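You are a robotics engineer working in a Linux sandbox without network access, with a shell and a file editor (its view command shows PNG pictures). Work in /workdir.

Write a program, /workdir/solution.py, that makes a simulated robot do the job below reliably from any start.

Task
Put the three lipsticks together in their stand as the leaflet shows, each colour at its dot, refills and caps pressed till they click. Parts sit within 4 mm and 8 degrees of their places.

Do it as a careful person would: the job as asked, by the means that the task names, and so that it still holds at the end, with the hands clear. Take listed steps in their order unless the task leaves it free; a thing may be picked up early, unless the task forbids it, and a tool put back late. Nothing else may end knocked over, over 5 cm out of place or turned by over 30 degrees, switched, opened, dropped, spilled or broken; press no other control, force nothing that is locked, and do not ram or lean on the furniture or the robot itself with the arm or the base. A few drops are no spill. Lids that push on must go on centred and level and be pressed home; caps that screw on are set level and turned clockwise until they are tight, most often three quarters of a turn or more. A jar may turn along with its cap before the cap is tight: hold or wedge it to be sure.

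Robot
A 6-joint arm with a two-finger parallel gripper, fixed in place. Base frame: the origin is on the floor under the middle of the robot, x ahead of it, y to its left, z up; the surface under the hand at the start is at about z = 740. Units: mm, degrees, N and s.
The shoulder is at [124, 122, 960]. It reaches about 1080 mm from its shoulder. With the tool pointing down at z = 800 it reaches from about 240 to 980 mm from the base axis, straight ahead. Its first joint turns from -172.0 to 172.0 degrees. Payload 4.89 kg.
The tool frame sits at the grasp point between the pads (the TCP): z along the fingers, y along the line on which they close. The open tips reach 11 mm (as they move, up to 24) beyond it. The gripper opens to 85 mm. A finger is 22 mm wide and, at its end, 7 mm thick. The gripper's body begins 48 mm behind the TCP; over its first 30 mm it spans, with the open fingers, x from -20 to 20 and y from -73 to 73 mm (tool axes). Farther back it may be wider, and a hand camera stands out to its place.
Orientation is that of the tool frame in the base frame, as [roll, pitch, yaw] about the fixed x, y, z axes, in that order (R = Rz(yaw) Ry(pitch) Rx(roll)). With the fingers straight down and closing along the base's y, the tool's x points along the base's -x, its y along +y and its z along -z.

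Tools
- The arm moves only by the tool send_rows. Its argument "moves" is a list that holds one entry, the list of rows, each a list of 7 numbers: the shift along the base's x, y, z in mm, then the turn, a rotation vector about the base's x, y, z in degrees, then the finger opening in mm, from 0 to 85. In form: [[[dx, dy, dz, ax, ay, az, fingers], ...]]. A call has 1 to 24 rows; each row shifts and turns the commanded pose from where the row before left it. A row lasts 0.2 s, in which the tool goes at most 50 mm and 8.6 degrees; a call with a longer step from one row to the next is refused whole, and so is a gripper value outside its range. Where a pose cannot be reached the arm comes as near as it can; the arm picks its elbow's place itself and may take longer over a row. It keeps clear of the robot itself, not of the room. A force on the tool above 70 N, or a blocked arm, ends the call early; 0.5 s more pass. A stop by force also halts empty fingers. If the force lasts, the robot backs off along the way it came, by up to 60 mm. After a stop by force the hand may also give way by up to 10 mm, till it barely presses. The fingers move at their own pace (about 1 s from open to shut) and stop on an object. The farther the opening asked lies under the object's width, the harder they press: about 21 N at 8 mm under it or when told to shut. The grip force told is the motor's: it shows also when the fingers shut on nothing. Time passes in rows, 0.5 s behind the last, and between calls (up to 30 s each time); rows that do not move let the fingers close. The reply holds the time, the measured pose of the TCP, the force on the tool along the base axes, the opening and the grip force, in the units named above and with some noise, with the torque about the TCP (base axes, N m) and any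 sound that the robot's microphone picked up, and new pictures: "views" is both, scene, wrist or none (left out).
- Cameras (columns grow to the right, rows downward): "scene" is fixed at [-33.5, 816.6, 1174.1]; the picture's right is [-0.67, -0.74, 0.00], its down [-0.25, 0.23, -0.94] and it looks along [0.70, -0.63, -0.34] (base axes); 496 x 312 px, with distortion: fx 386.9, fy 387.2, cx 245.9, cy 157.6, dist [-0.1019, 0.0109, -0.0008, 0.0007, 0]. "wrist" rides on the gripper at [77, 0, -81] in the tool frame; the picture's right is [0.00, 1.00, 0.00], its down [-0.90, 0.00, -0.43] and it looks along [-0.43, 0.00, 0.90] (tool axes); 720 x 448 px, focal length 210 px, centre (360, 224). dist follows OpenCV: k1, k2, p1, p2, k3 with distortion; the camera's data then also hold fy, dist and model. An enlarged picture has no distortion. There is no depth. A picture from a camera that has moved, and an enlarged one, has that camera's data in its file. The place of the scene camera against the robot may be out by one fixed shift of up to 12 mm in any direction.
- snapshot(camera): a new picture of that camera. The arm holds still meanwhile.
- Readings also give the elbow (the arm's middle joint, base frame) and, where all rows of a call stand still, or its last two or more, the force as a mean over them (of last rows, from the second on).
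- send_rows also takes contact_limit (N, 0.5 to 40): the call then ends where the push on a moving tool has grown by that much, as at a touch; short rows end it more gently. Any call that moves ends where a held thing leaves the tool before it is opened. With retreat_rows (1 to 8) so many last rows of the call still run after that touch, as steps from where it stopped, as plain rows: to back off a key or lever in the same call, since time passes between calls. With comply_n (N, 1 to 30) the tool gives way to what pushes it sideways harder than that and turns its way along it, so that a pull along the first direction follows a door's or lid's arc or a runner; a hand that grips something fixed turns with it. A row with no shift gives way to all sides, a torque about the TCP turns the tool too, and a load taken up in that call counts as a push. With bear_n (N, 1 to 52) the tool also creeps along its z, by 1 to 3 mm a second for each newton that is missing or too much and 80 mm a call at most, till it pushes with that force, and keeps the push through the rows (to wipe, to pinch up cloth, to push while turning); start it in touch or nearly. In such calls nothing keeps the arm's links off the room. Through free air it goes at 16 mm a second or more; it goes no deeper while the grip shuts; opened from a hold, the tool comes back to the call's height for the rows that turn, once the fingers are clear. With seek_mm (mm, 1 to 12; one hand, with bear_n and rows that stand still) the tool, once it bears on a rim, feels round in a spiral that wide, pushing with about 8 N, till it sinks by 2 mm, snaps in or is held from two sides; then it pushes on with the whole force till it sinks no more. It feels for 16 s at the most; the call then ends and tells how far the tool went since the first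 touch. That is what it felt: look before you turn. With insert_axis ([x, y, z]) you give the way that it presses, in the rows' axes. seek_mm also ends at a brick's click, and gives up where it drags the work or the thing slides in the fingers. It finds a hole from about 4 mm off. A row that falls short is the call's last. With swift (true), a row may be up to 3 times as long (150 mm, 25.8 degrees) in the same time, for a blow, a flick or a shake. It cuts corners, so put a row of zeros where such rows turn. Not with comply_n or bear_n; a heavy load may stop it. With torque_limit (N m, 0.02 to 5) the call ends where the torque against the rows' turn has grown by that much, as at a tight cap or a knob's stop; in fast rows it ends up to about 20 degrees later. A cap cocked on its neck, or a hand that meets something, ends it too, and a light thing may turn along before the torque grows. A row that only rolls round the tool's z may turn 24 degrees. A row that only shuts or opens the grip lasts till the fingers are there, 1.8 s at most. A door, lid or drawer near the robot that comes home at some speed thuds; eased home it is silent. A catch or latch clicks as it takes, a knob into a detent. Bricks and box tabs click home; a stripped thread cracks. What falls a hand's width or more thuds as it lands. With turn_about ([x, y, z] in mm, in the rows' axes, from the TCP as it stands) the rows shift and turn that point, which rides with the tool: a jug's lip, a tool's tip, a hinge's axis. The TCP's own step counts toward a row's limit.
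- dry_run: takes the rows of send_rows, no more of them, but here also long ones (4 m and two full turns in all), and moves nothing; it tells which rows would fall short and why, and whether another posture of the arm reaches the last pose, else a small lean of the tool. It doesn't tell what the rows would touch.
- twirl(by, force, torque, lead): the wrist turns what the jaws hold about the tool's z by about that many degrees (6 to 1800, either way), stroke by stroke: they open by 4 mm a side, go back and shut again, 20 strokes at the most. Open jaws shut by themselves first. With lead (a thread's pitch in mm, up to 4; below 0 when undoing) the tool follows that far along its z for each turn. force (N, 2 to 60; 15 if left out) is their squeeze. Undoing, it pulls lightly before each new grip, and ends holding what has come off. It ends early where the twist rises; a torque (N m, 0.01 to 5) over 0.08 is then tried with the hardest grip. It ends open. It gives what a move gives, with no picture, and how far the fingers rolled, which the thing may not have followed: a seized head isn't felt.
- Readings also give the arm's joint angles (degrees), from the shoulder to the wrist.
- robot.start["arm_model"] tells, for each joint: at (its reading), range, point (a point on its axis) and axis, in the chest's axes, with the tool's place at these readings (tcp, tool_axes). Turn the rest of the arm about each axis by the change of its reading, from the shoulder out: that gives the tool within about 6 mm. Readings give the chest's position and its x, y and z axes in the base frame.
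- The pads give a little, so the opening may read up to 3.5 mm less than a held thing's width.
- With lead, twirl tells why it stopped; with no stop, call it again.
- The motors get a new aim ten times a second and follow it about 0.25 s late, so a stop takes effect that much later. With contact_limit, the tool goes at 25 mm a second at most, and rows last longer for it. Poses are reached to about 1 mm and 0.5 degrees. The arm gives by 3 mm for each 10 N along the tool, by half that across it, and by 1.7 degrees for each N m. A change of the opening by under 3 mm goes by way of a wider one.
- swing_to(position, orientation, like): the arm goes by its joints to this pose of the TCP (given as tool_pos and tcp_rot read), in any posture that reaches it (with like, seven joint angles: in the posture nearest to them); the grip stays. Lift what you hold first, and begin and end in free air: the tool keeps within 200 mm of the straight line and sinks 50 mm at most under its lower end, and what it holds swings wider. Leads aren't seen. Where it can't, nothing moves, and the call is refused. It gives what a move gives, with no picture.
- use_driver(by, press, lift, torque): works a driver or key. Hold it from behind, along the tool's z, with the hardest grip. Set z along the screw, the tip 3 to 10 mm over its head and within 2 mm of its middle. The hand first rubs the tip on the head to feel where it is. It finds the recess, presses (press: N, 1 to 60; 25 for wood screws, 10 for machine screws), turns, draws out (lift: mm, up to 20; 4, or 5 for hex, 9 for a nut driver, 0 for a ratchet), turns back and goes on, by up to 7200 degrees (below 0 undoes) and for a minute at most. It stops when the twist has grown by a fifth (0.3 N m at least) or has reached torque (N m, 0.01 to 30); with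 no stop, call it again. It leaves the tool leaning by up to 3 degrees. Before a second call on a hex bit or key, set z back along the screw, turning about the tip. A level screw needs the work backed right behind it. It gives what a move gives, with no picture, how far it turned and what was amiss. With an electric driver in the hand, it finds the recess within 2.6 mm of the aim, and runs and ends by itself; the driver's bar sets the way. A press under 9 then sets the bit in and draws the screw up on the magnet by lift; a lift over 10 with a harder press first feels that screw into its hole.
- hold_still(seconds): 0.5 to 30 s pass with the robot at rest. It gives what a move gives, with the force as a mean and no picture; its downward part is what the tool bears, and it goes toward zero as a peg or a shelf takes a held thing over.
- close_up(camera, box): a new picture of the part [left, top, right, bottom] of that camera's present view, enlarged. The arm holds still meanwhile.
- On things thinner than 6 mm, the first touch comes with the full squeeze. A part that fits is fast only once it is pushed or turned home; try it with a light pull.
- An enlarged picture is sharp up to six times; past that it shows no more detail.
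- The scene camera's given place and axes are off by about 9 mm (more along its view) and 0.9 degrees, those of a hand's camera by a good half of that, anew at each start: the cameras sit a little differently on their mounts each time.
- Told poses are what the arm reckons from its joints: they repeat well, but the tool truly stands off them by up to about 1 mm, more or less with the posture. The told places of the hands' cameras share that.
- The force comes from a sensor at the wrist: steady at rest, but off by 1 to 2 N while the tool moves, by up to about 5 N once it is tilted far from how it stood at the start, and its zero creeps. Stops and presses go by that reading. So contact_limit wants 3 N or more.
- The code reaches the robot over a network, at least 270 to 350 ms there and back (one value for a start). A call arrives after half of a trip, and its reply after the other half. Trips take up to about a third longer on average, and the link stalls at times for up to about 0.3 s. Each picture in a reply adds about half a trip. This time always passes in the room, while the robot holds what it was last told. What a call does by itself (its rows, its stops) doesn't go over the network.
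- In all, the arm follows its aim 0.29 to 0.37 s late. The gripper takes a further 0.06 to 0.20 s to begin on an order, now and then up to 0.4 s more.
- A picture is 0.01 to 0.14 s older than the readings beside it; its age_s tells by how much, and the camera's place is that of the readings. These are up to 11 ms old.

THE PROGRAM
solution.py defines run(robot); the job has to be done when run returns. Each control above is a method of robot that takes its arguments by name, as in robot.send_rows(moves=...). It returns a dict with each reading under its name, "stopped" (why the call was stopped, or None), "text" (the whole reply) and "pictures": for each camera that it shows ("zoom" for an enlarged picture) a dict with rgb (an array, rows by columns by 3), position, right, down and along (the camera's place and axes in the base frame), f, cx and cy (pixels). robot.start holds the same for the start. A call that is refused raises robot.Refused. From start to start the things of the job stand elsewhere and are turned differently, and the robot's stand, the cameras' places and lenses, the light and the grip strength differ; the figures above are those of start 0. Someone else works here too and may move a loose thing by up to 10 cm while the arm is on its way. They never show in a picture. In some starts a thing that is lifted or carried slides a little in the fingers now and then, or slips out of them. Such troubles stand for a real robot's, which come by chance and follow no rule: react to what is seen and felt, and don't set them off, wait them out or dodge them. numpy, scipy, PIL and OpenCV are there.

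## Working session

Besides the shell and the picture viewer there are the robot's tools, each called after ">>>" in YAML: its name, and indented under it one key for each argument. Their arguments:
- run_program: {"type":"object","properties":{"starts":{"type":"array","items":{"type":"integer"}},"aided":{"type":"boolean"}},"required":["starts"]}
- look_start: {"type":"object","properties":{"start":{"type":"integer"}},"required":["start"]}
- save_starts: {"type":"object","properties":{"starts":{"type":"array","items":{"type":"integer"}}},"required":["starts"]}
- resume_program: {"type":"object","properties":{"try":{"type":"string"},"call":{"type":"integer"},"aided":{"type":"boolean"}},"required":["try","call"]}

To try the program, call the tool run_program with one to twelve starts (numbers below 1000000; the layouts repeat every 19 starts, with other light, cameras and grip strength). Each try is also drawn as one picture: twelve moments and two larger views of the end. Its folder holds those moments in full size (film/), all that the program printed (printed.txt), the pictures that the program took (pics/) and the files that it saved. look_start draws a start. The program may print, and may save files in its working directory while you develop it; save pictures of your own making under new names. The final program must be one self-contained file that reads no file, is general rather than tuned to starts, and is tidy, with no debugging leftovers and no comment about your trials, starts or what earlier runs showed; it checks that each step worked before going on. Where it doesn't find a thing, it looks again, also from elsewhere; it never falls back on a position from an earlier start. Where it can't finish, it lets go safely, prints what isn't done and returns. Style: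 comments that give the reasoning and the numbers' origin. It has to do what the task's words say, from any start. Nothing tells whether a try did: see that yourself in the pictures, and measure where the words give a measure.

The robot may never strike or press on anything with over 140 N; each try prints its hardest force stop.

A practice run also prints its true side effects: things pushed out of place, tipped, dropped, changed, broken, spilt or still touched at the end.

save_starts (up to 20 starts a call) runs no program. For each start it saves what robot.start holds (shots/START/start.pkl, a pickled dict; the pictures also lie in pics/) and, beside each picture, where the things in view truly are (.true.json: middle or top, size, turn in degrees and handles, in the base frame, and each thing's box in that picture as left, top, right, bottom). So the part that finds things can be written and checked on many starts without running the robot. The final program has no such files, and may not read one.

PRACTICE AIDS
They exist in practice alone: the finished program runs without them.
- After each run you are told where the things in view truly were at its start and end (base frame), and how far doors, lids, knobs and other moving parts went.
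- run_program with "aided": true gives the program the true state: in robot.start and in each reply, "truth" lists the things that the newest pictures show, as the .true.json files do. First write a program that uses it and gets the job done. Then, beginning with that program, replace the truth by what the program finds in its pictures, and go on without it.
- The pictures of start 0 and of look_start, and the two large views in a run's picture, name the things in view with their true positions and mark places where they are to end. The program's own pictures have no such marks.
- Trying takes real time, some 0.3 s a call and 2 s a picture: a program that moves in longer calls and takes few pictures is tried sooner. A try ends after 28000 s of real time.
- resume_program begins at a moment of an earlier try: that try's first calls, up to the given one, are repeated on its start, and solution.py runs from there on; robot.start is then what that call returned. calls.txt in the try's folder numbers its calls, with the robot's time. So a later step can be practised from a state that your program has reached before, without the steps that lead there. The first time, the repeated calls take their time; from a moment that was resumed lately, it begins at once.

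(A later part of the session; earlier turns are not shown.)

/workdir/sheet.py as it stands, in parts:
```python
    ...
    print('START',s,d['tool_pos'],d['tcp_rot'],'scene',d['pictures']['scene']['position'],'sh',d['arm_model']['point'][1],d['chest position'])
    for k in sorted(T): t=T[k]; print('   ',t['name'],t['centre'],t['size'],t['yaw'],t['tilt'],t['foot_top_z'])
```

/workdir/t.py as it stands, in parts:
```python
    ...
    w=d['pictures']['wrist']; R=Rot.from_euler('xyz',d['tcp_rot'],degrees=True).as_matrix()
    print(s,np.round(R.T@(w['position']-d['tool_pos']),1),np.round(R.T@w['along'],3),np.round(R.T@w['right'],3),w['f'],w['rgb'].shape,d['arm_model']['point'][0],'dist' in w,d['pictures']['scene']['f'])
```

View /workdir/v/a.png

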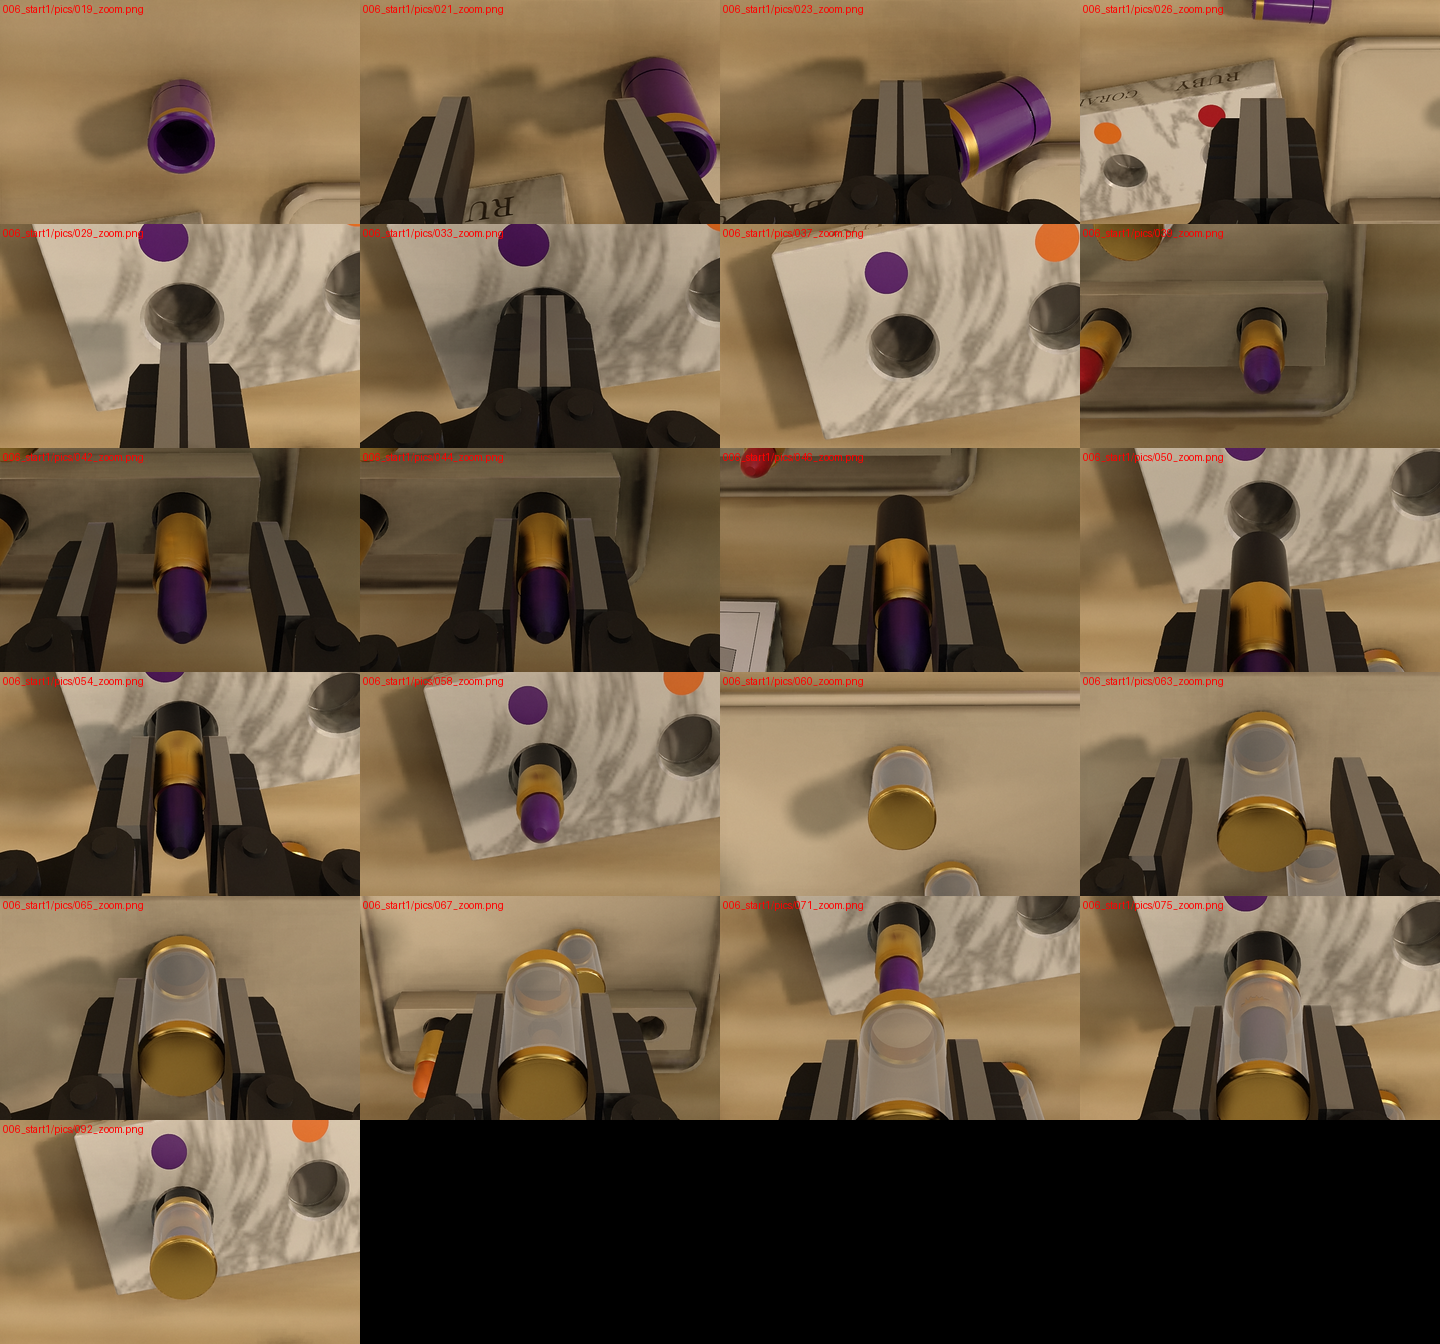

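```bash
cd /workdir && cat > cal0.py <<'E'
import pickle, numpy as np, cv2
from scipy.spatial.transform import Rotation as Rot
from scipy.optimize import least_squares
from scipy import ndimage as ndi
S=pickle.load(open('runs/006_start1/shots.pkl','rb'))
def cam(p,x=np.zeros(7)):
    R=np.array([p['right'],p['down'],p['along']]).T
    U,_,V=np.linalg.svd(R); R=U@V
    return R@Rot.from_rotvec(x[3:6],degrees=True).as_matrix(), np.array(p['position'])+R@x[:3], p['f']*(1+x[6]/100), p['cx'],p['cy']
def proj(c,P):
    q=(P-c[1])@c[0]; return q[...,:2]/q[...,2:]*c[2]+[c[3],c[4]]
def bp(c,uv,z):
    d=np.concatenate([(uv-[c[3],c[4]])/c[2],np.ones(uv.shape[:-1]+(1,))],-1)@c[0].T
    return c[1]+d*((z-c[1][2])/d[...,2:])
if __name__=='__main__':
  for s in S[:8]:
    p=s['pic']; print(s['tag'],np.round(s['R'].T@(p['position']-s['pos']),2),p['f'],p['cx'],p['cy'])
  obs=[]
  for s in S[:6]:
    p=s['pic']; c=cam(p); im=p['rgb'].astype(np.float32)
    r,g,b=im.transpose(2,0,1)+1
    o=[]
    for k,m in enumerate(((g/r<.33)&(b/r<.4),(g/r>.38)&(g/r<.56)&(b/r<.3),(b/g>1.4)&(b/r>.7))):
        lab,n=ndi.label(ndi.binary_opening(m,iterations=2)); best=None
        want=proj(c,np.array([575,199,764.])+Rot.from_euler('z',-79,degrees=True).apply([55*(k-1),-22,0]))
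        cs=np.array(ndi.center_of_mass(m,lab,range(1,n+1)))[:,::-1]; j=np.argmin(np.linalg.norm(cs-want,axis=1))
        c0=bp(c,cs[j],764)
        res=[]
        for off,r0 in ((0,7),(26,12)):
            cc=c0+Rot.from_euler('z',-79,degrees=True).apply([0,off,0])
            for it in range(3):
                a=np.linspace(0,2*np.pi,72,endpoint=False); rr=np.arange(r0-1.5,r0+1.5,.05)
                P=cc+np.stack([np.cos(a),np.sin(a),0*a],1)[:,None]*rr[None,:,None]
                uv=proj(c,P).astype(np.float32)-.5
                pr=cv2.remap(cv2.GaussianBlur(im,(0,0),.8),uv[...,0],uv[...,1],cv2.INTER_CUBIC)
                gr=np.linalg.norm(ndi.gaussian_filter1d(pr,3,axis=1,order=1),axis=2); e=rr[gr.argmax(1)]
                f=least_squares(lambda x:e-x[2]-x[0]*np.cos(a)-x[1]*np.sin(a),[0,0,r0],loss='cauchy',f_scale=.15).x
                cc=cc+[f[0],f[1],0]
            res.append(proj(c,cc)); print(k,off,np.round(cc,2),round(f[2],2),end=' | ')
        o.append(res[0]); print()
    obs.append(np.array(o))
  def resid(x,freef):
    out=[]
    y=x[:7].copy(); y[6]*=freef
    for s,o in zip(S,obs):
        c=cam(s['pic'],y); out.append((proj(c,x[7:].reshape(3,3))-o).ravel()/c[2]*np.linalg.norm(c[1]-x[10:13]))
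    return np.concatenate(out+[[x[6]*1e-3]])
  for freef in (1,0):
    x0=np.r_[np.zeros(7),np.tile([575,199,764.],3)]
    f=least_squares(resid,x0,args=(freef,)); print(np.round(f.x[:7],2),np.round(f.x[7:].reshape(3,3),2),np.round(f.fun[:-1].reshape(6,6),2),sep='\n')
  np.save('x006.npy',f.x[:7])
E
python3 cal0.py
```

```text
cal [ 76.64  -0.3  -80.97] 600.9 360.0 270.2
cal [ 76.85  -0.35 -81.1 ] 600.9 361.1 271.8
cal [ 7.654e+01 -2.000e-02 -8.133e+01] 601.2 358.9 271.8
cal [ 76.    -0.24 -80.9 ] 714.8 361.4 327.2
cal [ 76.79   0.2  -80.86] 611.4 359.7 278.1
cal [ 76.64  -0.12 -80.87] 855.5 356.5 392.5
case [ 76.4   0.  -81.2] 1256.4 361.8 328.1
case0 [ 7.636e+01  7.000e-02 -8.044e+01] 949.0 367.5 37.6
0 0 [547.24 248.42 764.  ] 6.83 | 0 26 [572.91 253.22 764.  ] 11.28 | 
1 0 [557.86 194.99 764.  ] 6.85 | 1 26 [583.45 200.22 764.  ] 11.31 | 
2 0 [568.48 141.55 764.  ] 6.83 | 2 26 [593.95 147.15 764.  ] 11.3 | 
0 0 [544.67 251.87 764.  ] 6.83 | 0 26 [570.45 257.19 764.  ] 12.08 | 
1 0 [555.29 198.41 764.  ] 6.86 | 1 26 [581.17 203.12 764.  ] 11.3 | 
2 0 [565.91 144.94 764.  ] 6.86 | 2 26 [591.75 150.01 764.  ] 11.29 | 
0 0 [545.7  244.53 764.  ] 6.85 | 0 26 [571.74 249.85 764.  ] 11.32 | 
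1 0 [556.34 190.98 764.  ] 6.88 | 1 26 [582.25 196.68 764.  ] 11.34 | 
2 0 [566.98 137.45 764.  ] 6.83 | 2 26 [592.81 143.54 764.  ] 11.34 | 
0 0 [547.78 248.18 764.  ] 6.8 | 0 26 [573.31 253.47 764.  ] 11.96 | 
1 0 [558.26 195.02 764.  ] 6.83 | 1 26 [583.78 200.39 764.  ] 11.94 | 
2 0 [568.76 141.93 764.  ] 6.79 | 2 26 [594.17 147.48 764.  ] 11.76 | 
0 0 [547.4 249.  764. ] 6.85 | 0 26 [572.68 253.81 764.  ] 11.35 | 
1 0 [558.14 195.28 764.  ] 6.89 | 1 26 [583.32 200.56 764.  ] 11.39 | 
2 0 [568.9 141.5 764. ] 6.86 | 2 26 [593.99 147.18 764.  ] 11.37 | 
0 0 [547.28 248.83 764.  ] 6.86 | 0 26 [573.22 253.8  764.  ] 11.35 | 
1 0 [557.91 195.24 764.  ] 6.87 | 1 26 [583.81 200.46 764.  ] 11.35 | 
2 0 [568.54 141.64 764.  ] 6.86 | 2 26 [594.36 147.12 764.  ] 11.35 | 
[-1.8000e-01  6.8440e+01  1.3140e+01  2.2610e+01 -2.2900e+00  1.1260e+01
  8.9786e+02]
[[572.81 204.46 763.02]
 [572.78 198.7  763.05]
 [572.75 193.11 762.64]]
[[ 0.13  0.19  0.28  0.19  0.34  0.18]
 [ 0.19  0.61 -0.25  0.07  0.02  0.33]
 [ 0.4   0.09  0.33 -0.07 -0.03  0.64]
 [-0.43 -0.35 -0.53 -0.35 -0.43 -0.21]
 [-0.49 -0.66 -0.14 -0.56 -0.05 -0.57]
 [ 0.02  0.22  0.22  0.16  0.41  0.09]]
[-2.25 -4.36 -2.01 -0.06  0.5  -1.27  0.  ]
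[[541.71 247.39 762.82]
 [553.66 193.89 763.08]
 [565.59 140.48 763.38]]
[[ 0.12 -0.    0.07  0.04  0.04  0.09]
 [ 0.04 -0.08  0.06 -0.02  0.07  0.04]
 [ 0.02 -0.07  0.03 -0.07  0.   -0.05]
 [-0.    0.03  0.14  0.01 -0.01  0.01]
 [-0.11  0.1  -0.25  0.03 -0.17 -0.07]
 [-0.05 -0.04 -0.03  0.    0.02  0.04]]
```

```bash
cd /workdir && cat >> cal0.py <<'E'
  def resid2(x):
    out=[]; y=np.r_[x[:6],0]
    D=np.array([x[6],x[7],764])+Rot.from_euler('z',x[8],degrees=True).apply([[55*(k-1),-22,0] for k in range(3)])
    for s,o in zip(S,obs):
        c=cam(s['pic'],y); out.append((proj(c,D)-o).ravel()/c[2]*np.linalg.norm(c[1]-D[1])/.15)
    return np.concatenate(out+[x[:3]/4,x[3:6]/.4])
  f=least_squares(resid2,np.r_[np.zeros(6),575,199,-79]); print(np.round(f.x,2),np.round(f.fun[:-6].reshape(6,6)*.15,2),sep='\n')
  np.save('x006.npy',np.r_[f.x[:6],0])
E
python3 cal0.py | tail -7; cat > meas.py <<'E'
from cal0 import *
from PIL import Image
X=np.load('x006.npy')
print([ (i,s['tag']) for i,s in enumerate(S)])
def plane(i,xy,z0,z1,off=0,half=16,res=.1):
    # picture unwarped on to the cylinder-free vertical plane through the axis (+off toward camera)
    p=S[i]['pic']; c=cam(p,X); d=c[1][:2]-xy; d/=np.linalg.norm(d); t=np.array([-d[1],d[0]])
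    u=np.arange(-half,half,res); z=np.arange(z1,z0,-res)
    U,Z=np.meshgrid(u,z); P=np.dstack([xy[0]+U*t[0]+off*d[0],xy[1]+U*t[1]+off*d[1],Z])
    uv=proj(c,P).astype(np.float32)-.5
    im=cv2.remap(p['rgb'],uv[...,0],uv[...,1],cv2.INTER_CUBIC)
    for k in range(int(z0),int(z1)):
        y=int((z1-k)/res); cv2.line(im,(0,y),(18 if k%5==0 else 7,y),(255,255,255),1)
        if k%5==0: cv2.putText(im,str(k),(20,y+4),0,.35,(0,255,0))
    return im
def top(i,xy,z,half=16,res=.1):
    p=S[i]['pic']; c=cam(p,X); u=np.arange(-half,half,res); U,V=np.meshgrid(u,u)
    P=np.dstack([xy[0]+V,xy[1]+U,0*U+z]); uv=proj(c,P).astype(np.float32)-.5
    return cv2.remap(p['rgb'],uv[...,0],uv[...,1],cv2.INTER_CUBIC)
def circ(i,xy,z,r0,w=1.5,arc=(0,360)):
    p=S[i]['pic']; c=cam(p,X); im=p['rgb'].astype(np.float32); cc=np.r_[xy,z]
    for it in range(4):
        a=np.radians(np.linspace(*arc,72,endpoint=False)); rr=np.arange(r0-w,r0+w,.03)
        P=cc+np.stack([np.cos(a),np.sin(a),0*a],1)[:,None]*rr[None,:,None]
        uv=proj(c,P).astype(np.float32)-.5
        pr=cv2.remap(cv2.GaussianBlur(im,(0,0),.8),uv[...,0],uv[...,1],cv2.INTER_CUBIC)
        gr=np.linalg.norm(ndi.gaussian_filter1d(pr,3,axis=1,order=1),axis=2); e=rr[gr.argmax(1)]
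        f=least_squares(lambda x:e-x[2]-x[0]*np.cos(a)-x[1]*np.sin(a),[0,0,r0],loss='cauchy',f_scale=.15).x
        cc=cc+[f[0],f[1],0]
    print(i,np.round(cc,2),round(f[2],2)); return cc[:2]
if __name__=='__main__':
    a=circ(6,[478,273],776,11); circ(6,a,776,8,1)
    b=circ(19,[541,410],789,11); circ(20,[541,410],789,11)
    r=np.array([635,472.])
    ims=[plane(6,a,735,800,11),plane(20,b,735,800,11),plane(14,r,750,815,8),plane(14,r,750,815,0),np.vstack([top(6,a,776),top(19,b,789),np.zeros((10,320,3),np.uint8)])]
    Image.fromarray(np.hstack(ims)).save('v/a.png')
E
python3 meas.py
```

```text
  5.7505e+02  1.9869e+02 -7.8550e+01]
[[ 0.12 -0.    0.07  0.01  0.08  0.01]
 [ 0.08 -0.02  0.05 -0.05  0.05 -0.05]
 [-0.02 -0.04  0.03 -0.11  0.05 -0.14]
 [ 0.15 -0.39  0.14 -0.3   0.06 -0.23]
 [-0.2   0.32 -0.24  0.25 -0.19  0.15]
 [-0.06  0.16 -0.09  0.19 -0.08  0.22]]
[(0, 'cal'), (1, 'cal'), (2, 'cal'), (3, 'cal'), (4, 'cal'), (5, 'cal'), (6, 'case'), (7, 'case0'), (8, 'case1'), (9, 'held'), (10, 'over'), (11, 'in'), (12, 'done'), (13, 'refill'), (14, 'r0'), (15, 'r1'), (16, 'held'), (17, 'over'), (18, 'in'), (19, 'done'), (20, 'cap'), (21, 'cap0'), (22, 'cap1'), (23, 'held'), (24, 'over'), (25, 'in'), (26, 'done')]
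6 [478.01 272.81 776.  ] 10.98
6 [477.87 273.01 776.  ] 8.39
19 [541. 410. 789.] 9.5
20 [540.87 409.57 789.  ] 10.83
```

View /workdir/v/a.png

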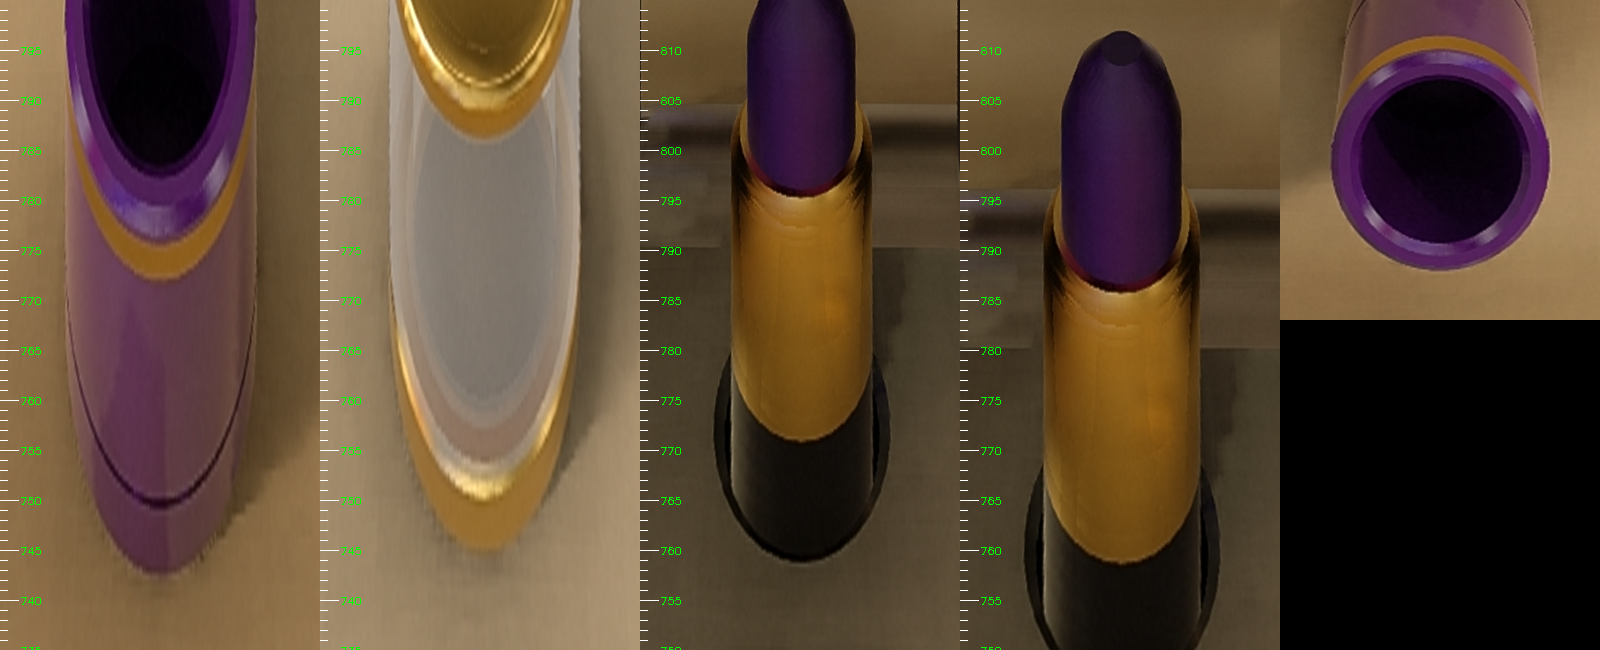

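```bash
cd /workdir && df -h . | tail -1 && cp solution.py exp1.py && cat > solution.py <<'E'
import numpy as np, pickle
from scipy.spatial.transform import Rotation as Rot
DOWN=np.diag([-1.,1,-1]); BASE=np.array([60.,0])
def Rz(d): return Rot.from_euler('z',d,degrees=True).as_matrix()
def tool(yaw,lean=0): return Rz(yaw)@Rot.from_euler('y',-lean,degrees=True).as_matrix()@DOWN
def azi(p): return np.degrees(np.arctan2(p[1]-BASE[1],p[0]-BASE[0]))
def reach(p,R):
    a=R[:,2]; W=np.array(p)-242*a-[60,0,960]; r=np.hypot(*W[:2]); j1=np.arctan2(W[1],W[0])-np.arcsin(134/r)
    n=np.array([-np.sin(j1),np.cos(j1),0]); z5=np.cross(a,n); z5/=np.linalg.norm(z5)
    return np.linalg.norm(W-134*n-100*z5)
def box(x,y,z,d=6):
    g=[np.linspace(a,b,int((b-a)/d)+2) for a,b in (x,y,z)]
    return np.stack(np.meshgrid(*g),-1).reshape(-1,3)
def handpts(o):
    return np.vstack([box((-11,11),(-o/2-14,o/2+14),(-15,23)),box((-20,20),(-o/2-33,o/2+33),(-80,-15),10),box((-42,42),(-42,42),(-200,-75),20),box((55,99),(-22,22),(-115,-62),11)])
class Arm:
    def __init__(s,robot):
        s.robot=robot; s.take(robot.start); s.grip=85; s.shots=[]; s.T=[]; s.truth(robot.start)
    def truth(s,r):
        for t in r.get('truth') or []:
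            same=[u for u in s.T if u['name']==t['name']]
            if t['name']=='clear cap':
                d=[np.linalg.norm(np.subtract(u['centre'],t['centre'])) for u in same]
                if len(same)<3 and (not d or min(d)>15): s.T.append(t); continue
                held=[u for u in same if u.get('held')]
                u=same[int(np.argmin(d))] if min(d)<5 or not held else held[0]
            elif not same: s.T.append(t); continue
            else: u=same[0]
            if not u.get('held') and np.linalg.norm(np.subtract(u['centre'],t['centre']))>3: print('## MOVED',t['name'],u['centre'],t['centre'],t['tilt'],'tcp',s.pos,s.r['clock'])
            u.update(t)
    def take(s,r):
        s.r=r; s.pos=np.array(r['tool_pos']); s.R=Rot.from_euler('xyz',r['tcp_rot'],degrees=True).as_matrix(); return r
    def rows(s,rows,tag='',**k):
        r=s.take(s.robot.send_rows(moves=[[list(map(float,x)) for x in rows]],views='none',**k))
        print(tag,r['clock'],r['tool_pos'],r['tcp_rot'],'F',r['wrist_force'],'o',r['opening'],r['grip_force'],r.get('heard',''),r['stopped'] or '')
        return r
    def move(s,pos,R=None,grip=None,step=45,tag='',still=1,**k):
        if grip is not None: s.grip=grip
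        d=np.array(pos,float)-s.pos
        a=np.zeros(3) if R is None else Rot.from_matrix(R@s.R.T).as_rotvec(degrees=True)
        n=max(1,int(np.ceil(max(np.linalg.norm(d)/step,np.linalg.norm(a)/8.4))))
        rows=[[*(d/n),*(a/n),s.grip]]*n+[[0]*6+[s.grip]]*still
        for i in range(0,len(rows),24):
            r=s.rows(rows[i:i+24],tag+str(np.round(pos,1)),**k)
            if r['stopped']: break
        return r
    def hand(s,o):
        s.grip=o; return s.rows([[0]*6+[o]],'hand')
    def box(s,b,tag):
        r=s.robot.close_up(camera='wrist',box=[float(x) for x in b]) if b is not None else s.robot.snapshot(camera='wrist')
        s.truth(r); s.shots.append(dict(tag=tag,pos=s.pos,R=s.R,opening=s.r['opening'],truth=r.get('truth'),T=[dict(t) for t in s.T])); return r
    def zoom(s,pt,half,tag=''):
        Rc=s.R@np.array([[0,1,0],[-.9026,0,-.4305],[-.4305,0,.9026]]).T; pc=s.pos+s.R@[77,0,-81]
        q=Rc.T@(np.array(pt)-pc); u,v=np.array([360,224])+209.5*q[:2]/q[2]; h=max(224/6,209.5*half/q[2]); w=h*720/448
        u=np.clip(u,w,720-w); v=np.clip(v,h,448-h)
        return s.box([u-w,v-h,u+w,v+h],tag)
    def get(s,n): return [t for t in s.T if t['name']==n]
    def clear(s,P,skip):
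        best=99
        for t in s.T:
            if any(t is k for k in skip): continue
            q=(P-t['centre'])@Rz(t['yaw']); h=np.array(t['size'])/2
            if 'leaflet' in t['name']:
                face=-((q[:,1]+h[1])*.82-(q[:,2]+h[2])*.57)
                d=np.max([np.abs(q[:,0])-h[0],face,q[:,2]-h[2]],0)
            elif h[0]<15: d=np.maximum(np.hypot(q[:,0],q[:,1])-h[0],q[:,2]-h[2])
            elif 'stand' in t['name']: d=(np.abs(q)-h).max(1)+6
            else: continue
            best=min(best,d.min())
        return best
    def plan(s,pt,up,o,skip,leans=(0,10,15,20,25,30)):
        H=handpts(o); out=[]
        for lean in leans:
            for dy in range(-90,91,15):
                R=tool(azi(pt)+dy,lean); p=pt-up*R[:,2]
                if max(reach(p,R),reach(p+[0,0,100],R))>805: continue
                c=s.clear(p+H@R.T,skip); out.append((min(c,12)-abs(dy)/45-lean/5,c,dy,lean,R))
        b=max(out,key=lambda x:x[0]); print('plan',np.round(b[1:4],1)); return b[4],b[3]
def run(robot):
    A=Arm(robot)
    try: job(A)
    finally: pickle.dump(A.shots,open('shots.pkl','wb'))
def job(A):
    A.move([*A.pos[:2],1080]); A.move(A.pos,tool(azi(A.pos),25)); A.box(None,'pano')
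    c=np.array(A.get('lipstick stand')[0]['centre'])
    A.move([*c[:2],1070],tool(azi(c),10)); A.box(None,'centre')
    if not A.get('lipstick leaflet'):
        A.move([*c[:2],1150],tool(azi(c),40)); A.box(None,'centre2')
    L=A.get('lipstick leaflet')[0]; yaw=L['yaw']+90; foot=np.array(L['centre'])-Rz(yaw)@[96.5,0,0]
    for side in (-230,0,230):
        p=foot+Rz(yaw)@[-210,side,0]; p[2]=1050; R=tool(yaw,0)
        while reach(p,R)>800: p[:2]-=(p[:2]-BASE)*.02
        A.move(p,R); A.box([0,40,360,264],'survey'); A.box([360,40,720,264],'survey')
    st=A.get('lipstick stand')[0]; c=np.array(st['centre']); c[2]=764; a=azi(c)
    for dy,off in ((0,(0,0,200)),(-75,(-30,0,130)),(0,(-40,90,130)),(0,(-40,-90,130)),(75,(-30,0,130)),(0,(20,0,130))):
        A.move(c+Rz(a)@off,tool(a+dy),85); A.zoom(c,70,'cal')
    done=[]
    for kind,H,tip,seat,mouth in (('lipstick case',36,22,748,764),('refill',66,33,756,784),('cap',45,24,784.5,822)):
      for k,col in ((1,'purple'),(0,'orange'),(-1,'red')):
        t=A.get(col+' '+kind)[0] if kind!='cap' else [t for t in A.get('clear cap') if not t.get('done')][0]
        print('=====',col,kind)
        for att in range(4):
            f=np.array(t['centre']); f[2]=t['foot_top_z'][0]; g=f+[0,0,tip]
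            R,lean=A.plan(g+[0,0,0],23,40,[t]); p=g-23*R[:,2]+[0,0,lean*.1]
            A.move([*p[:2],890],R,40); A.zoom(f+[0,0,H/2],45,'hover '+t['name'])
            if t['tilt']>20: print('## LYING',t); return
            if np.linalg.norm(t['centre'][:2]-f[:2])>2: continue
            A.move(p+[0,0,H-tip+10]); A.zoom(f+[0,0,H/2],40,'near '+t['name'])
            if np.linalg.norm(t['centre'][:2]-f[:2])>2: A.move([*p[:2],890]); continue
            r=A.move(p,contact_limit=4,step=5); A.box(None,'around') if r['stopped'] else None
            if r['stopped']: print('## BUMP'); A.move([*p[:2],890]); continue
            r=A.hand(0)
            if r['opening']<10: print('## MISSED'); A.hand(40); A.move([*p[:2],890]); A.box(None,'missed'); continue
            t['held']=True; inh=A.R.T@(f-A.pos)
            A.move(A.pos+[0,0,840-f[2]]); 
            hole=lambda: np.array([*st['centre'][:2],0])+Rz(st['yaw'])@[55*k,4,0]
            tgt=lambda: hole() if kind=='lipstick case' else np.array([*A.get(col+' lipstick case')[0]['centre'][:2],0])
            R2,_=A.plan(tgt()+[0,0,seat+tip],23,36,[t,*A.get(col+' lipstick case'),*A.get(col+' refill')],leans=(lean,))
            if A.r['opening']>10: A.move(tgt()+[0,0,840]-R2@inh,R2)
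            if A.r['opening']>10: A.move(tgt()+[0,0,mouth+18]-R2@inh,R2)
            A.zoom(A.pos+A.R@inh+[0,0,5],48,'over '+t['name'])
            if A.r['opening']<10:
                print('## LOST'); A.move(A.pos+[0,0,100],None,85); A.box(None,'lost'); print(t); t['held']=False; continue
            now=np.array(t['centre'])-[0,0,H/2]; dev=now-(A.pos+A.R@inh); print('in hand dev',np.round(A.R.T@dev,1),t['tilt'])
            if np.linalg.norm(dev)>2 or t['tilt']>1: print('## SLID',np.round(A.R.T@dev,1),t['tilt']); inh=A.R.T@(now-A.pos)
            q=tgt()+[0,0,mouth+3]-R2@inh; A.move(q); A.move(q)
            r=A.move(tgt()+[0,0,seat-3]-R2@inh,contact_limit=8,step=3,tag='ins')
            print('## result',col,kind,np.round((A.pos+A.R@inh)[2]-seat,1),r.get('heard'))
            A.hand(36); A.move([*A.pos[:2],890]); A.zoom(tgt()+[0,0,seat+H/2],45,'done '+t['name']); t['held']=False; t['done']=True
            break
    A.move([*c[:2],930],None,85); A.zoom(c+[0,0,30],90,'end')
E
```

```text
/dev/vda        252G  1.5G   80G   2% /
```

>>> run_program:
  starts: [2,7]
  aided: true

```text
start 2: the program ran to its end; ended at 292 s after 172 calls; force stops 0; side effects: none; picture: runs/007_start2/film.png
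truly, at the start (base frame, mm): lipstick stand middle [388.0, 640.0, 752.0], turned -42.0 degrees; red lipstick case middle [554.0, 777.0, 758.0], turned 134.0 degrees; orange lipstick case middle [397.0, 495.0, 758.0], turned 40.0 degrees; purple lipstick case middle [533.0, 514.0, 758.0], turned 127.0 degrees; red refill middle [110.0, 675.0, 777.0], turned -176.0 degrees; clear cap middle [167.0, 507.0, 762.0], turned 123.0 degrees; orange refill middle [170.0, 680.0, 777.0], turned -176.0 degrees; clear cap middle [255.0, 565.0, 762.0], turned 68.0 degrees; purple refill middle [50.0, 671.0, 777.0], turned -176.0 degrees; clear cap middle [737.0, 745.0, 762.0], turned -177.0 degrees; refill tray middle [113.0, 636.0, 751.0], turned 4.0 degrees
truly, at the end (base frame, mm): lipstick stand middle [388.0, 640.0, 752.0], turned -42.0 degrees; red lipstick case middle [349.0, 680.0, 766.0], turned 127.0 degrees; orange lipstick case middle [391.0, 643.0, 766.0], turned 26.0 degrees; purple lipstick case middle [432.0, 608.0, 766.0], turned 138.0 degrees; red refill middle [349.0, 680.0, 789.0], turned -165.0 degrees; clear cap middle [432.0, 608.0, 807.0], turned 103.0 degrees; orange refill middle [391.0, 643.0, 789.0], turned -119.0 degrees; clear cap middle [391.0, 643.0, 807.0], turned 90.0 degrees; purple refill middle [432.0, 608.0, 789.0], turned -133.0 degrees; clear cap middle [349.0, 680.0, 807.0], turned -171.0 degrees; lipstick leaflet middle [259.0, 869.0, 873.0], turned 6.0 degrees; lipstick case tray middle [598.0, 642.0, 745.0], turned 1.0 degrees; refill tray middle [113.0, 636.0, 751.0], turned 4.0 degrees
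 565. 787.] 240.5 [255.4, 565.1, 787.6] [179.9, -0.1, -108.9] F [0.0, 1.0, 1.5] o 39.6 0.1  
hand 242.3 [255.4, 565.1, 787.6] [179.9, -0.1, -108.9] F [0.2, 0.7, 1.0] o 22.0 42.1  
[255.4 565.1 887.6] 244.2 [255.0, 564.8, 887.7] [179.9, -0.1, -108.9] F [0.5, 0.5, 0.5] o 22.0 41.5  
plan [15.9 30.   0. ]
[391.3 643.2 887.6] 246.2 [391.7, 642.5, 887.6] [-179.8, 0.2, -87.5] F [-0.8, 0.0, 0.5] o 22.0 42.5  
[391.3 643.2 887.6] 247.7 [390.9, 643.7, 887.5] [179.7, -0.2, -87.0] F [0.4, 0.3, 0.6] o 22.0 42.0  
in hand dev [ 0.4 -0.6  0.4] 0
[391.3 643.2 872.6] 249.7 [391.1, 643.5, 872.9] [179.7, -0.2, -87.0] F [0.2, 0.6, 1.6] o 22.0 41.5  
[391.3 643.2 872.6] 251.2 [392.0, 643.3, 872.2] [179.7, -0.2, -87.0] F [-0.5, 0.8, 1.6] o 22.0 41.5  
ins[391.3 643.2 829.1] 255.5 [391.9, 643.6, 831.7] [179.6, 0.1, -87.0] F [-0.8, 1.4, 7.4] o 22.0 41.6 snap 
## result orange cap -0.4 snap
hand 257.7 [392.0, 643.6, 831.8] [179.6, 0.1, -87.0] F [0.7, 0.4, 1.6] o 35.6 0.0  
[392.  643.6 890. ] 259.4 [392.0, 643.3, 887.4] [179.9, -0.3, -87.0] F [0.0, 0.0, 0.7] o 35.6 0.1  
===== red cap
plan [99  0 25]
[730.5 737.8 890. ] 262.9 [730.4, 736.9, 890.1] [-179.8, 25.0, -132.3] F [0.9, -1.6, -0.6] o 39.6 0.0  
[730.5 737.8 818.3] 265.3 [730.3, 738.1, 817.7] [-179.8, 25.1, -132.3] F [1.2, -1.4, 0.2] o 39.6 0.1  
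[730.5 737.8 787.3] 268.6 [730.4, 738.2, 787.9] [-179.8, 25.1, -132.3] F [0.1, -1.3, 0.4] o 39.6 0.0  
hand 270.6 [730.4, 738.2, 788.0] [-179.8, 25.1, -132.3] F [0.4, -1.7, 0.4] o 22.0 41.9  
[730.4 738.2 888. ] 272.5 [730.5, 738.4, 887.4] [-179.8, 25.0, -132.3] F [0.4, -0.7, -0.8] o 22.0 41.2  
plan [ 11.7 -15.   25. ]
[344.1 673.7 888. ] 275.6 [343.7, 673.3, 888.2] [179.9, 25.1, -128.3] F [1.3, -1.2, -0.3] o 22.0 41.6  
[344.1 673.7 888. ] 277.1 [344.9, 673.8, 888.5] [179.9, 25.1, -127.8] F [0.4, -0.8, -0.5] o 22.0 41.3  
in hand dev [ 0.6  0.4 -0.3] 1
[344.1 673.7 873. ] 279.1 [343.5, 673.9, 872.4] [179.9, 25.1, -127.8] F [0.5, -1.3, -0.5] o 22.0 41.5  
[344.1 673.7 873. ] 280.6 [343.6, 673.9, 873.1] [179.9, 25.1, -127.8] F [0.3, -1.1, -0.7] o 22.0 42.1  
ins[344.1 673.7 829.5] 284.9 [344.6, 673.9, 832.1] [179.9, 25.5, -127.8] F [0.8, -1.2, 5.0] o 22.0 41.9 snap 
## result red cap -0.3 snap
hand 287.0 [344.6, 673.8, 832.3] [-180.0, 25.6, -127.8] F [0.2, -1.2, -0.2] o 36.1 0.0  
[344.6 673.8 890. ] 288.7 [344.3, 673.4, 887.8] [179.7, 25.1, -127.9] F [0.5, -1.3, -0.9] o 36.1 0.0  
[388. 640. 930.] 291.7 [387.6, 640.2, 930.0] [179.6, 24.8, -128.0] F [0.2, -1.0, -0.7] o 85.1 0.1

start 7: the program ran to its end; ended at 277 s after 177 calls; force stops 0; side effects: none; picture: runs/007_start7/film.png
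truly, at the start (base frame, mm): lipstick stand middle [499.0, -340.0, 752.0], turned 170.0 degrees; red lipstick case middle [638.0, -268.0, 758.0], turned -36.0 degrees; orange lipstick case middle [650.0, -386.0, 758.0], turned -167.0 degrees; purple lipstick case middle [714.0, -355.0, 758.0], turned -64.0 degrees; red refill middle [677.0, -73.0, 777.0], turned 95.0 degrees; clear cap middle [633.0, -57.0, 766.0], turned 180.0 degrees; orange refill middle [682.0, -133.0, 777.0], turned 95.0 degrees; clear cap middle [459.0, -88.0, 762.0], turned 157.0 degrees; purple refill middle [672.0, -13.0, 777.0], turned 95.0 degrees; clear cap middle [665.0, -526.0, 766.0], turned -34.0 degrees; lipstick case tray middle [577.0, -573.0, 745.0], turned -112.0 degrees
truly, at the end (base frame, mm): lipstick stand middle [499.0, -340.0, 752.0], turned 170.0 degrees; red lipstick case middle [552.0, -354.0, 766.0], turned -46.0 degrees; orange lipstick case middle [498.0, -344.0, 766.0], turned -171.0 degrees; purple lipstick case middle [444.0, -336.0, 766.0], turned -82.0 degrees; red refill middle [552.0, -354.0, 789.0], turned 66.0 degrees; clear cap middle [444.0, -336.0, 807.0], turned 145.0 degrees; orange refill middle [498.0, -344.0, 789.0], turned 98.0 degrees; clear cap middle [498.0, -344.0, 807.0], turned 131.0 degrees; purple refill middle [444.0, -336.0, 789.0], turned 100.0 degrees; clear cap middle [552.0, -354.0, 807.0], turned -28.0 degrees; lipstick case tray middle [577.0, -573.0, 745.0], turned -112.0 degrees; refill tray middle [637.0, -76.0, 751.0], turned -85.0 degrees; lipstick leaflet middle [851.0, -284.0, 873.0], turned -90.0 degrees
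] 233.2 [459.3, -88.4, 886.9] [179.9, -0.3, 167.7] F [-1.0, 0.6, -0.1] o 21.7 33.9  
plan [17.  0.  0.]
[ 497.8 -344.3  886.9] 235.6 [497.0, -344.4, 886.4] [-179.8, 0.3, 141.7] F [-0.3, 0.8, 0.3] o 21.7 33.9  
[ 497.8 -344.3  886.9] 236.9 [498.0, -344.3, 886.9] [179.9, -0.1, 141.8] F [-0.6, -0.3, 0.2] o 21.7 34.0  
in hand dev [-0.5 -1.  -0.5] 0
[ 497.8 -344.3  871.9] 238.7 [498.1, -344.2, 872.1] [179.9, -0.1, 141.8] F [0.2, 0.1, 0.7] o 21.7 33.5  
[ 497.8 -344.3  871.9] 240.1 [498.1, -344.2, 872.2] [179.9, -0.1, 141.8] F [-0.2, 0.4, 0.6] o 21.7 34.2  
ins[ 497.8 -344.3  828.4] 244.4 [498.0, -343.7, 830.9] [179.9, -0.1, 141.8] F [-0.1, -0.3, 1.2] o 21.7 34.1 snap stopped in row 16: the force on the tool changed by as much as was asked; the commanded pose now lies on the row's line, as far along as the tool got
## result orange cap -0.5 snap
hand 246.2 [498.1, -343.8, 830.9] [179.9, -0.1, 141.8] F [-0.8, -0.2, 1.0] o 36.3 0.1  
[ 498.1 -343.8  890. ] 247.8 [498.3, -343.9, 890.1] [179.9, -0.1, 141.8] F [-0.7, 0.0, -0.1] o 36.3 0.1  
===== red cap
plan [64.  0.  0.]
[ 665. -526.  890.] 250.7 [665.0, -526.4, 890.1] [-179.9, -0.1, 138.9] F [-0.8, -0.4, 0.4] o 40.3 0.1  
[ 665. -526.  822.] 252.8 [665.0, -526.5, 822.0] [-179.9, -0.1, 138.9] F [-0.7, 0.4, 0.6] o 40.3 0.1  
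[ 665. -526.  791.] 255.9 [665.1, -524.8, 791.1] [-179.9, -0.1, 138.9] F [-0.3, 0.2, 0.1] o 40.3 0.0  
hand 257.7 [665.1, -524.8, 791.2] [-179.9, -0.1, 138.9] F [-0.4, 0.1, 0.0] o 21.7 33.9  
[ 665.1 -524.8  887.2] 259.4 [665.4, -525.1, 887.7] [-179.9, -0.1, 138.9] F [-0.6, -0.2, 0.3] o 21.7 34.2  
plan [18.7  0.   0. ]
[ 551.9 -352.8  887.2] 261.6 [551.5, -353.0, 886.5] [179.6, -0.1, 144.2] F [0.0, -0.8, -0.3] o 21.7 34.2  
[ 551.9 -352.8  887.2] 263.0 [552.2, -352.4, 887.3] [-179.7, 0.2, 144.2] F [-0.8, -0.6, 0.4] o 21.7 33.8  
in hand dev [0.8 0.5 0.6] 0
[ 551.9 -352.8  872.2] 264.8 [551.6, -353.5, 871.8] [-179.7, 0.2, 144.2] F [-0.9, 0.4, 0.5] o 21.7 33.9  
[ 551.9 -352.8  872.2] 266.2 [551.8, -352.4, 872.9] [-179.7, 0.2, 144.2] F [-1.1, -0.1, 0.2] o 21.7 33.9  
ins[ 551.9 -352.8  828.7] 270.3 [552.2, -352.8, 831.5] [-179.7, 0.1, 144.2] F [-1.7, 0.5, 6.3] o 21.7 34.0 snap 
## result red cap -0.2 snap
hand 272.3 [552.2, -352.8, 831.6] [-179.7, 0.2, 144.2] F [-0.9, 0.8, 0.6] o 35.6 0.1  
[ 552.2 -352.8  890. ] 273.9 [551.8, -352.3, 887.8] [-179.7, 0.2, 144.2] F [-0.8, 0.3, 0.3] o 35.6 0.0  
[ 499. -340.  930.] 275.9 [499.2, -339.6, 929.8] [-179.7, 0.4, 144.2] F [-0.6, -0.5, 0.0] o 85.2 0.1
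```

```bash
cd /workdir && grep -h '##' runs/007*/printed.txt | grep -v result; python3 - <<'E'
s=open('solution.py').read()
s=s.replace("DOWN=np.diag","import builtins\nLOG=open('log.txt','w')\ndef print(*a): builtins.print(*a,file=LOG,flush=True)\nDOWN=np.diag",1)
open('solution.py','w').write(s)
E
```

```text
## MOVED purple lipstick case [714.0, -355.0, 758.0] [713.0, -278.0, 758.0] 0 tcp [ 714.3 -355.5  809.1] 39.9
```

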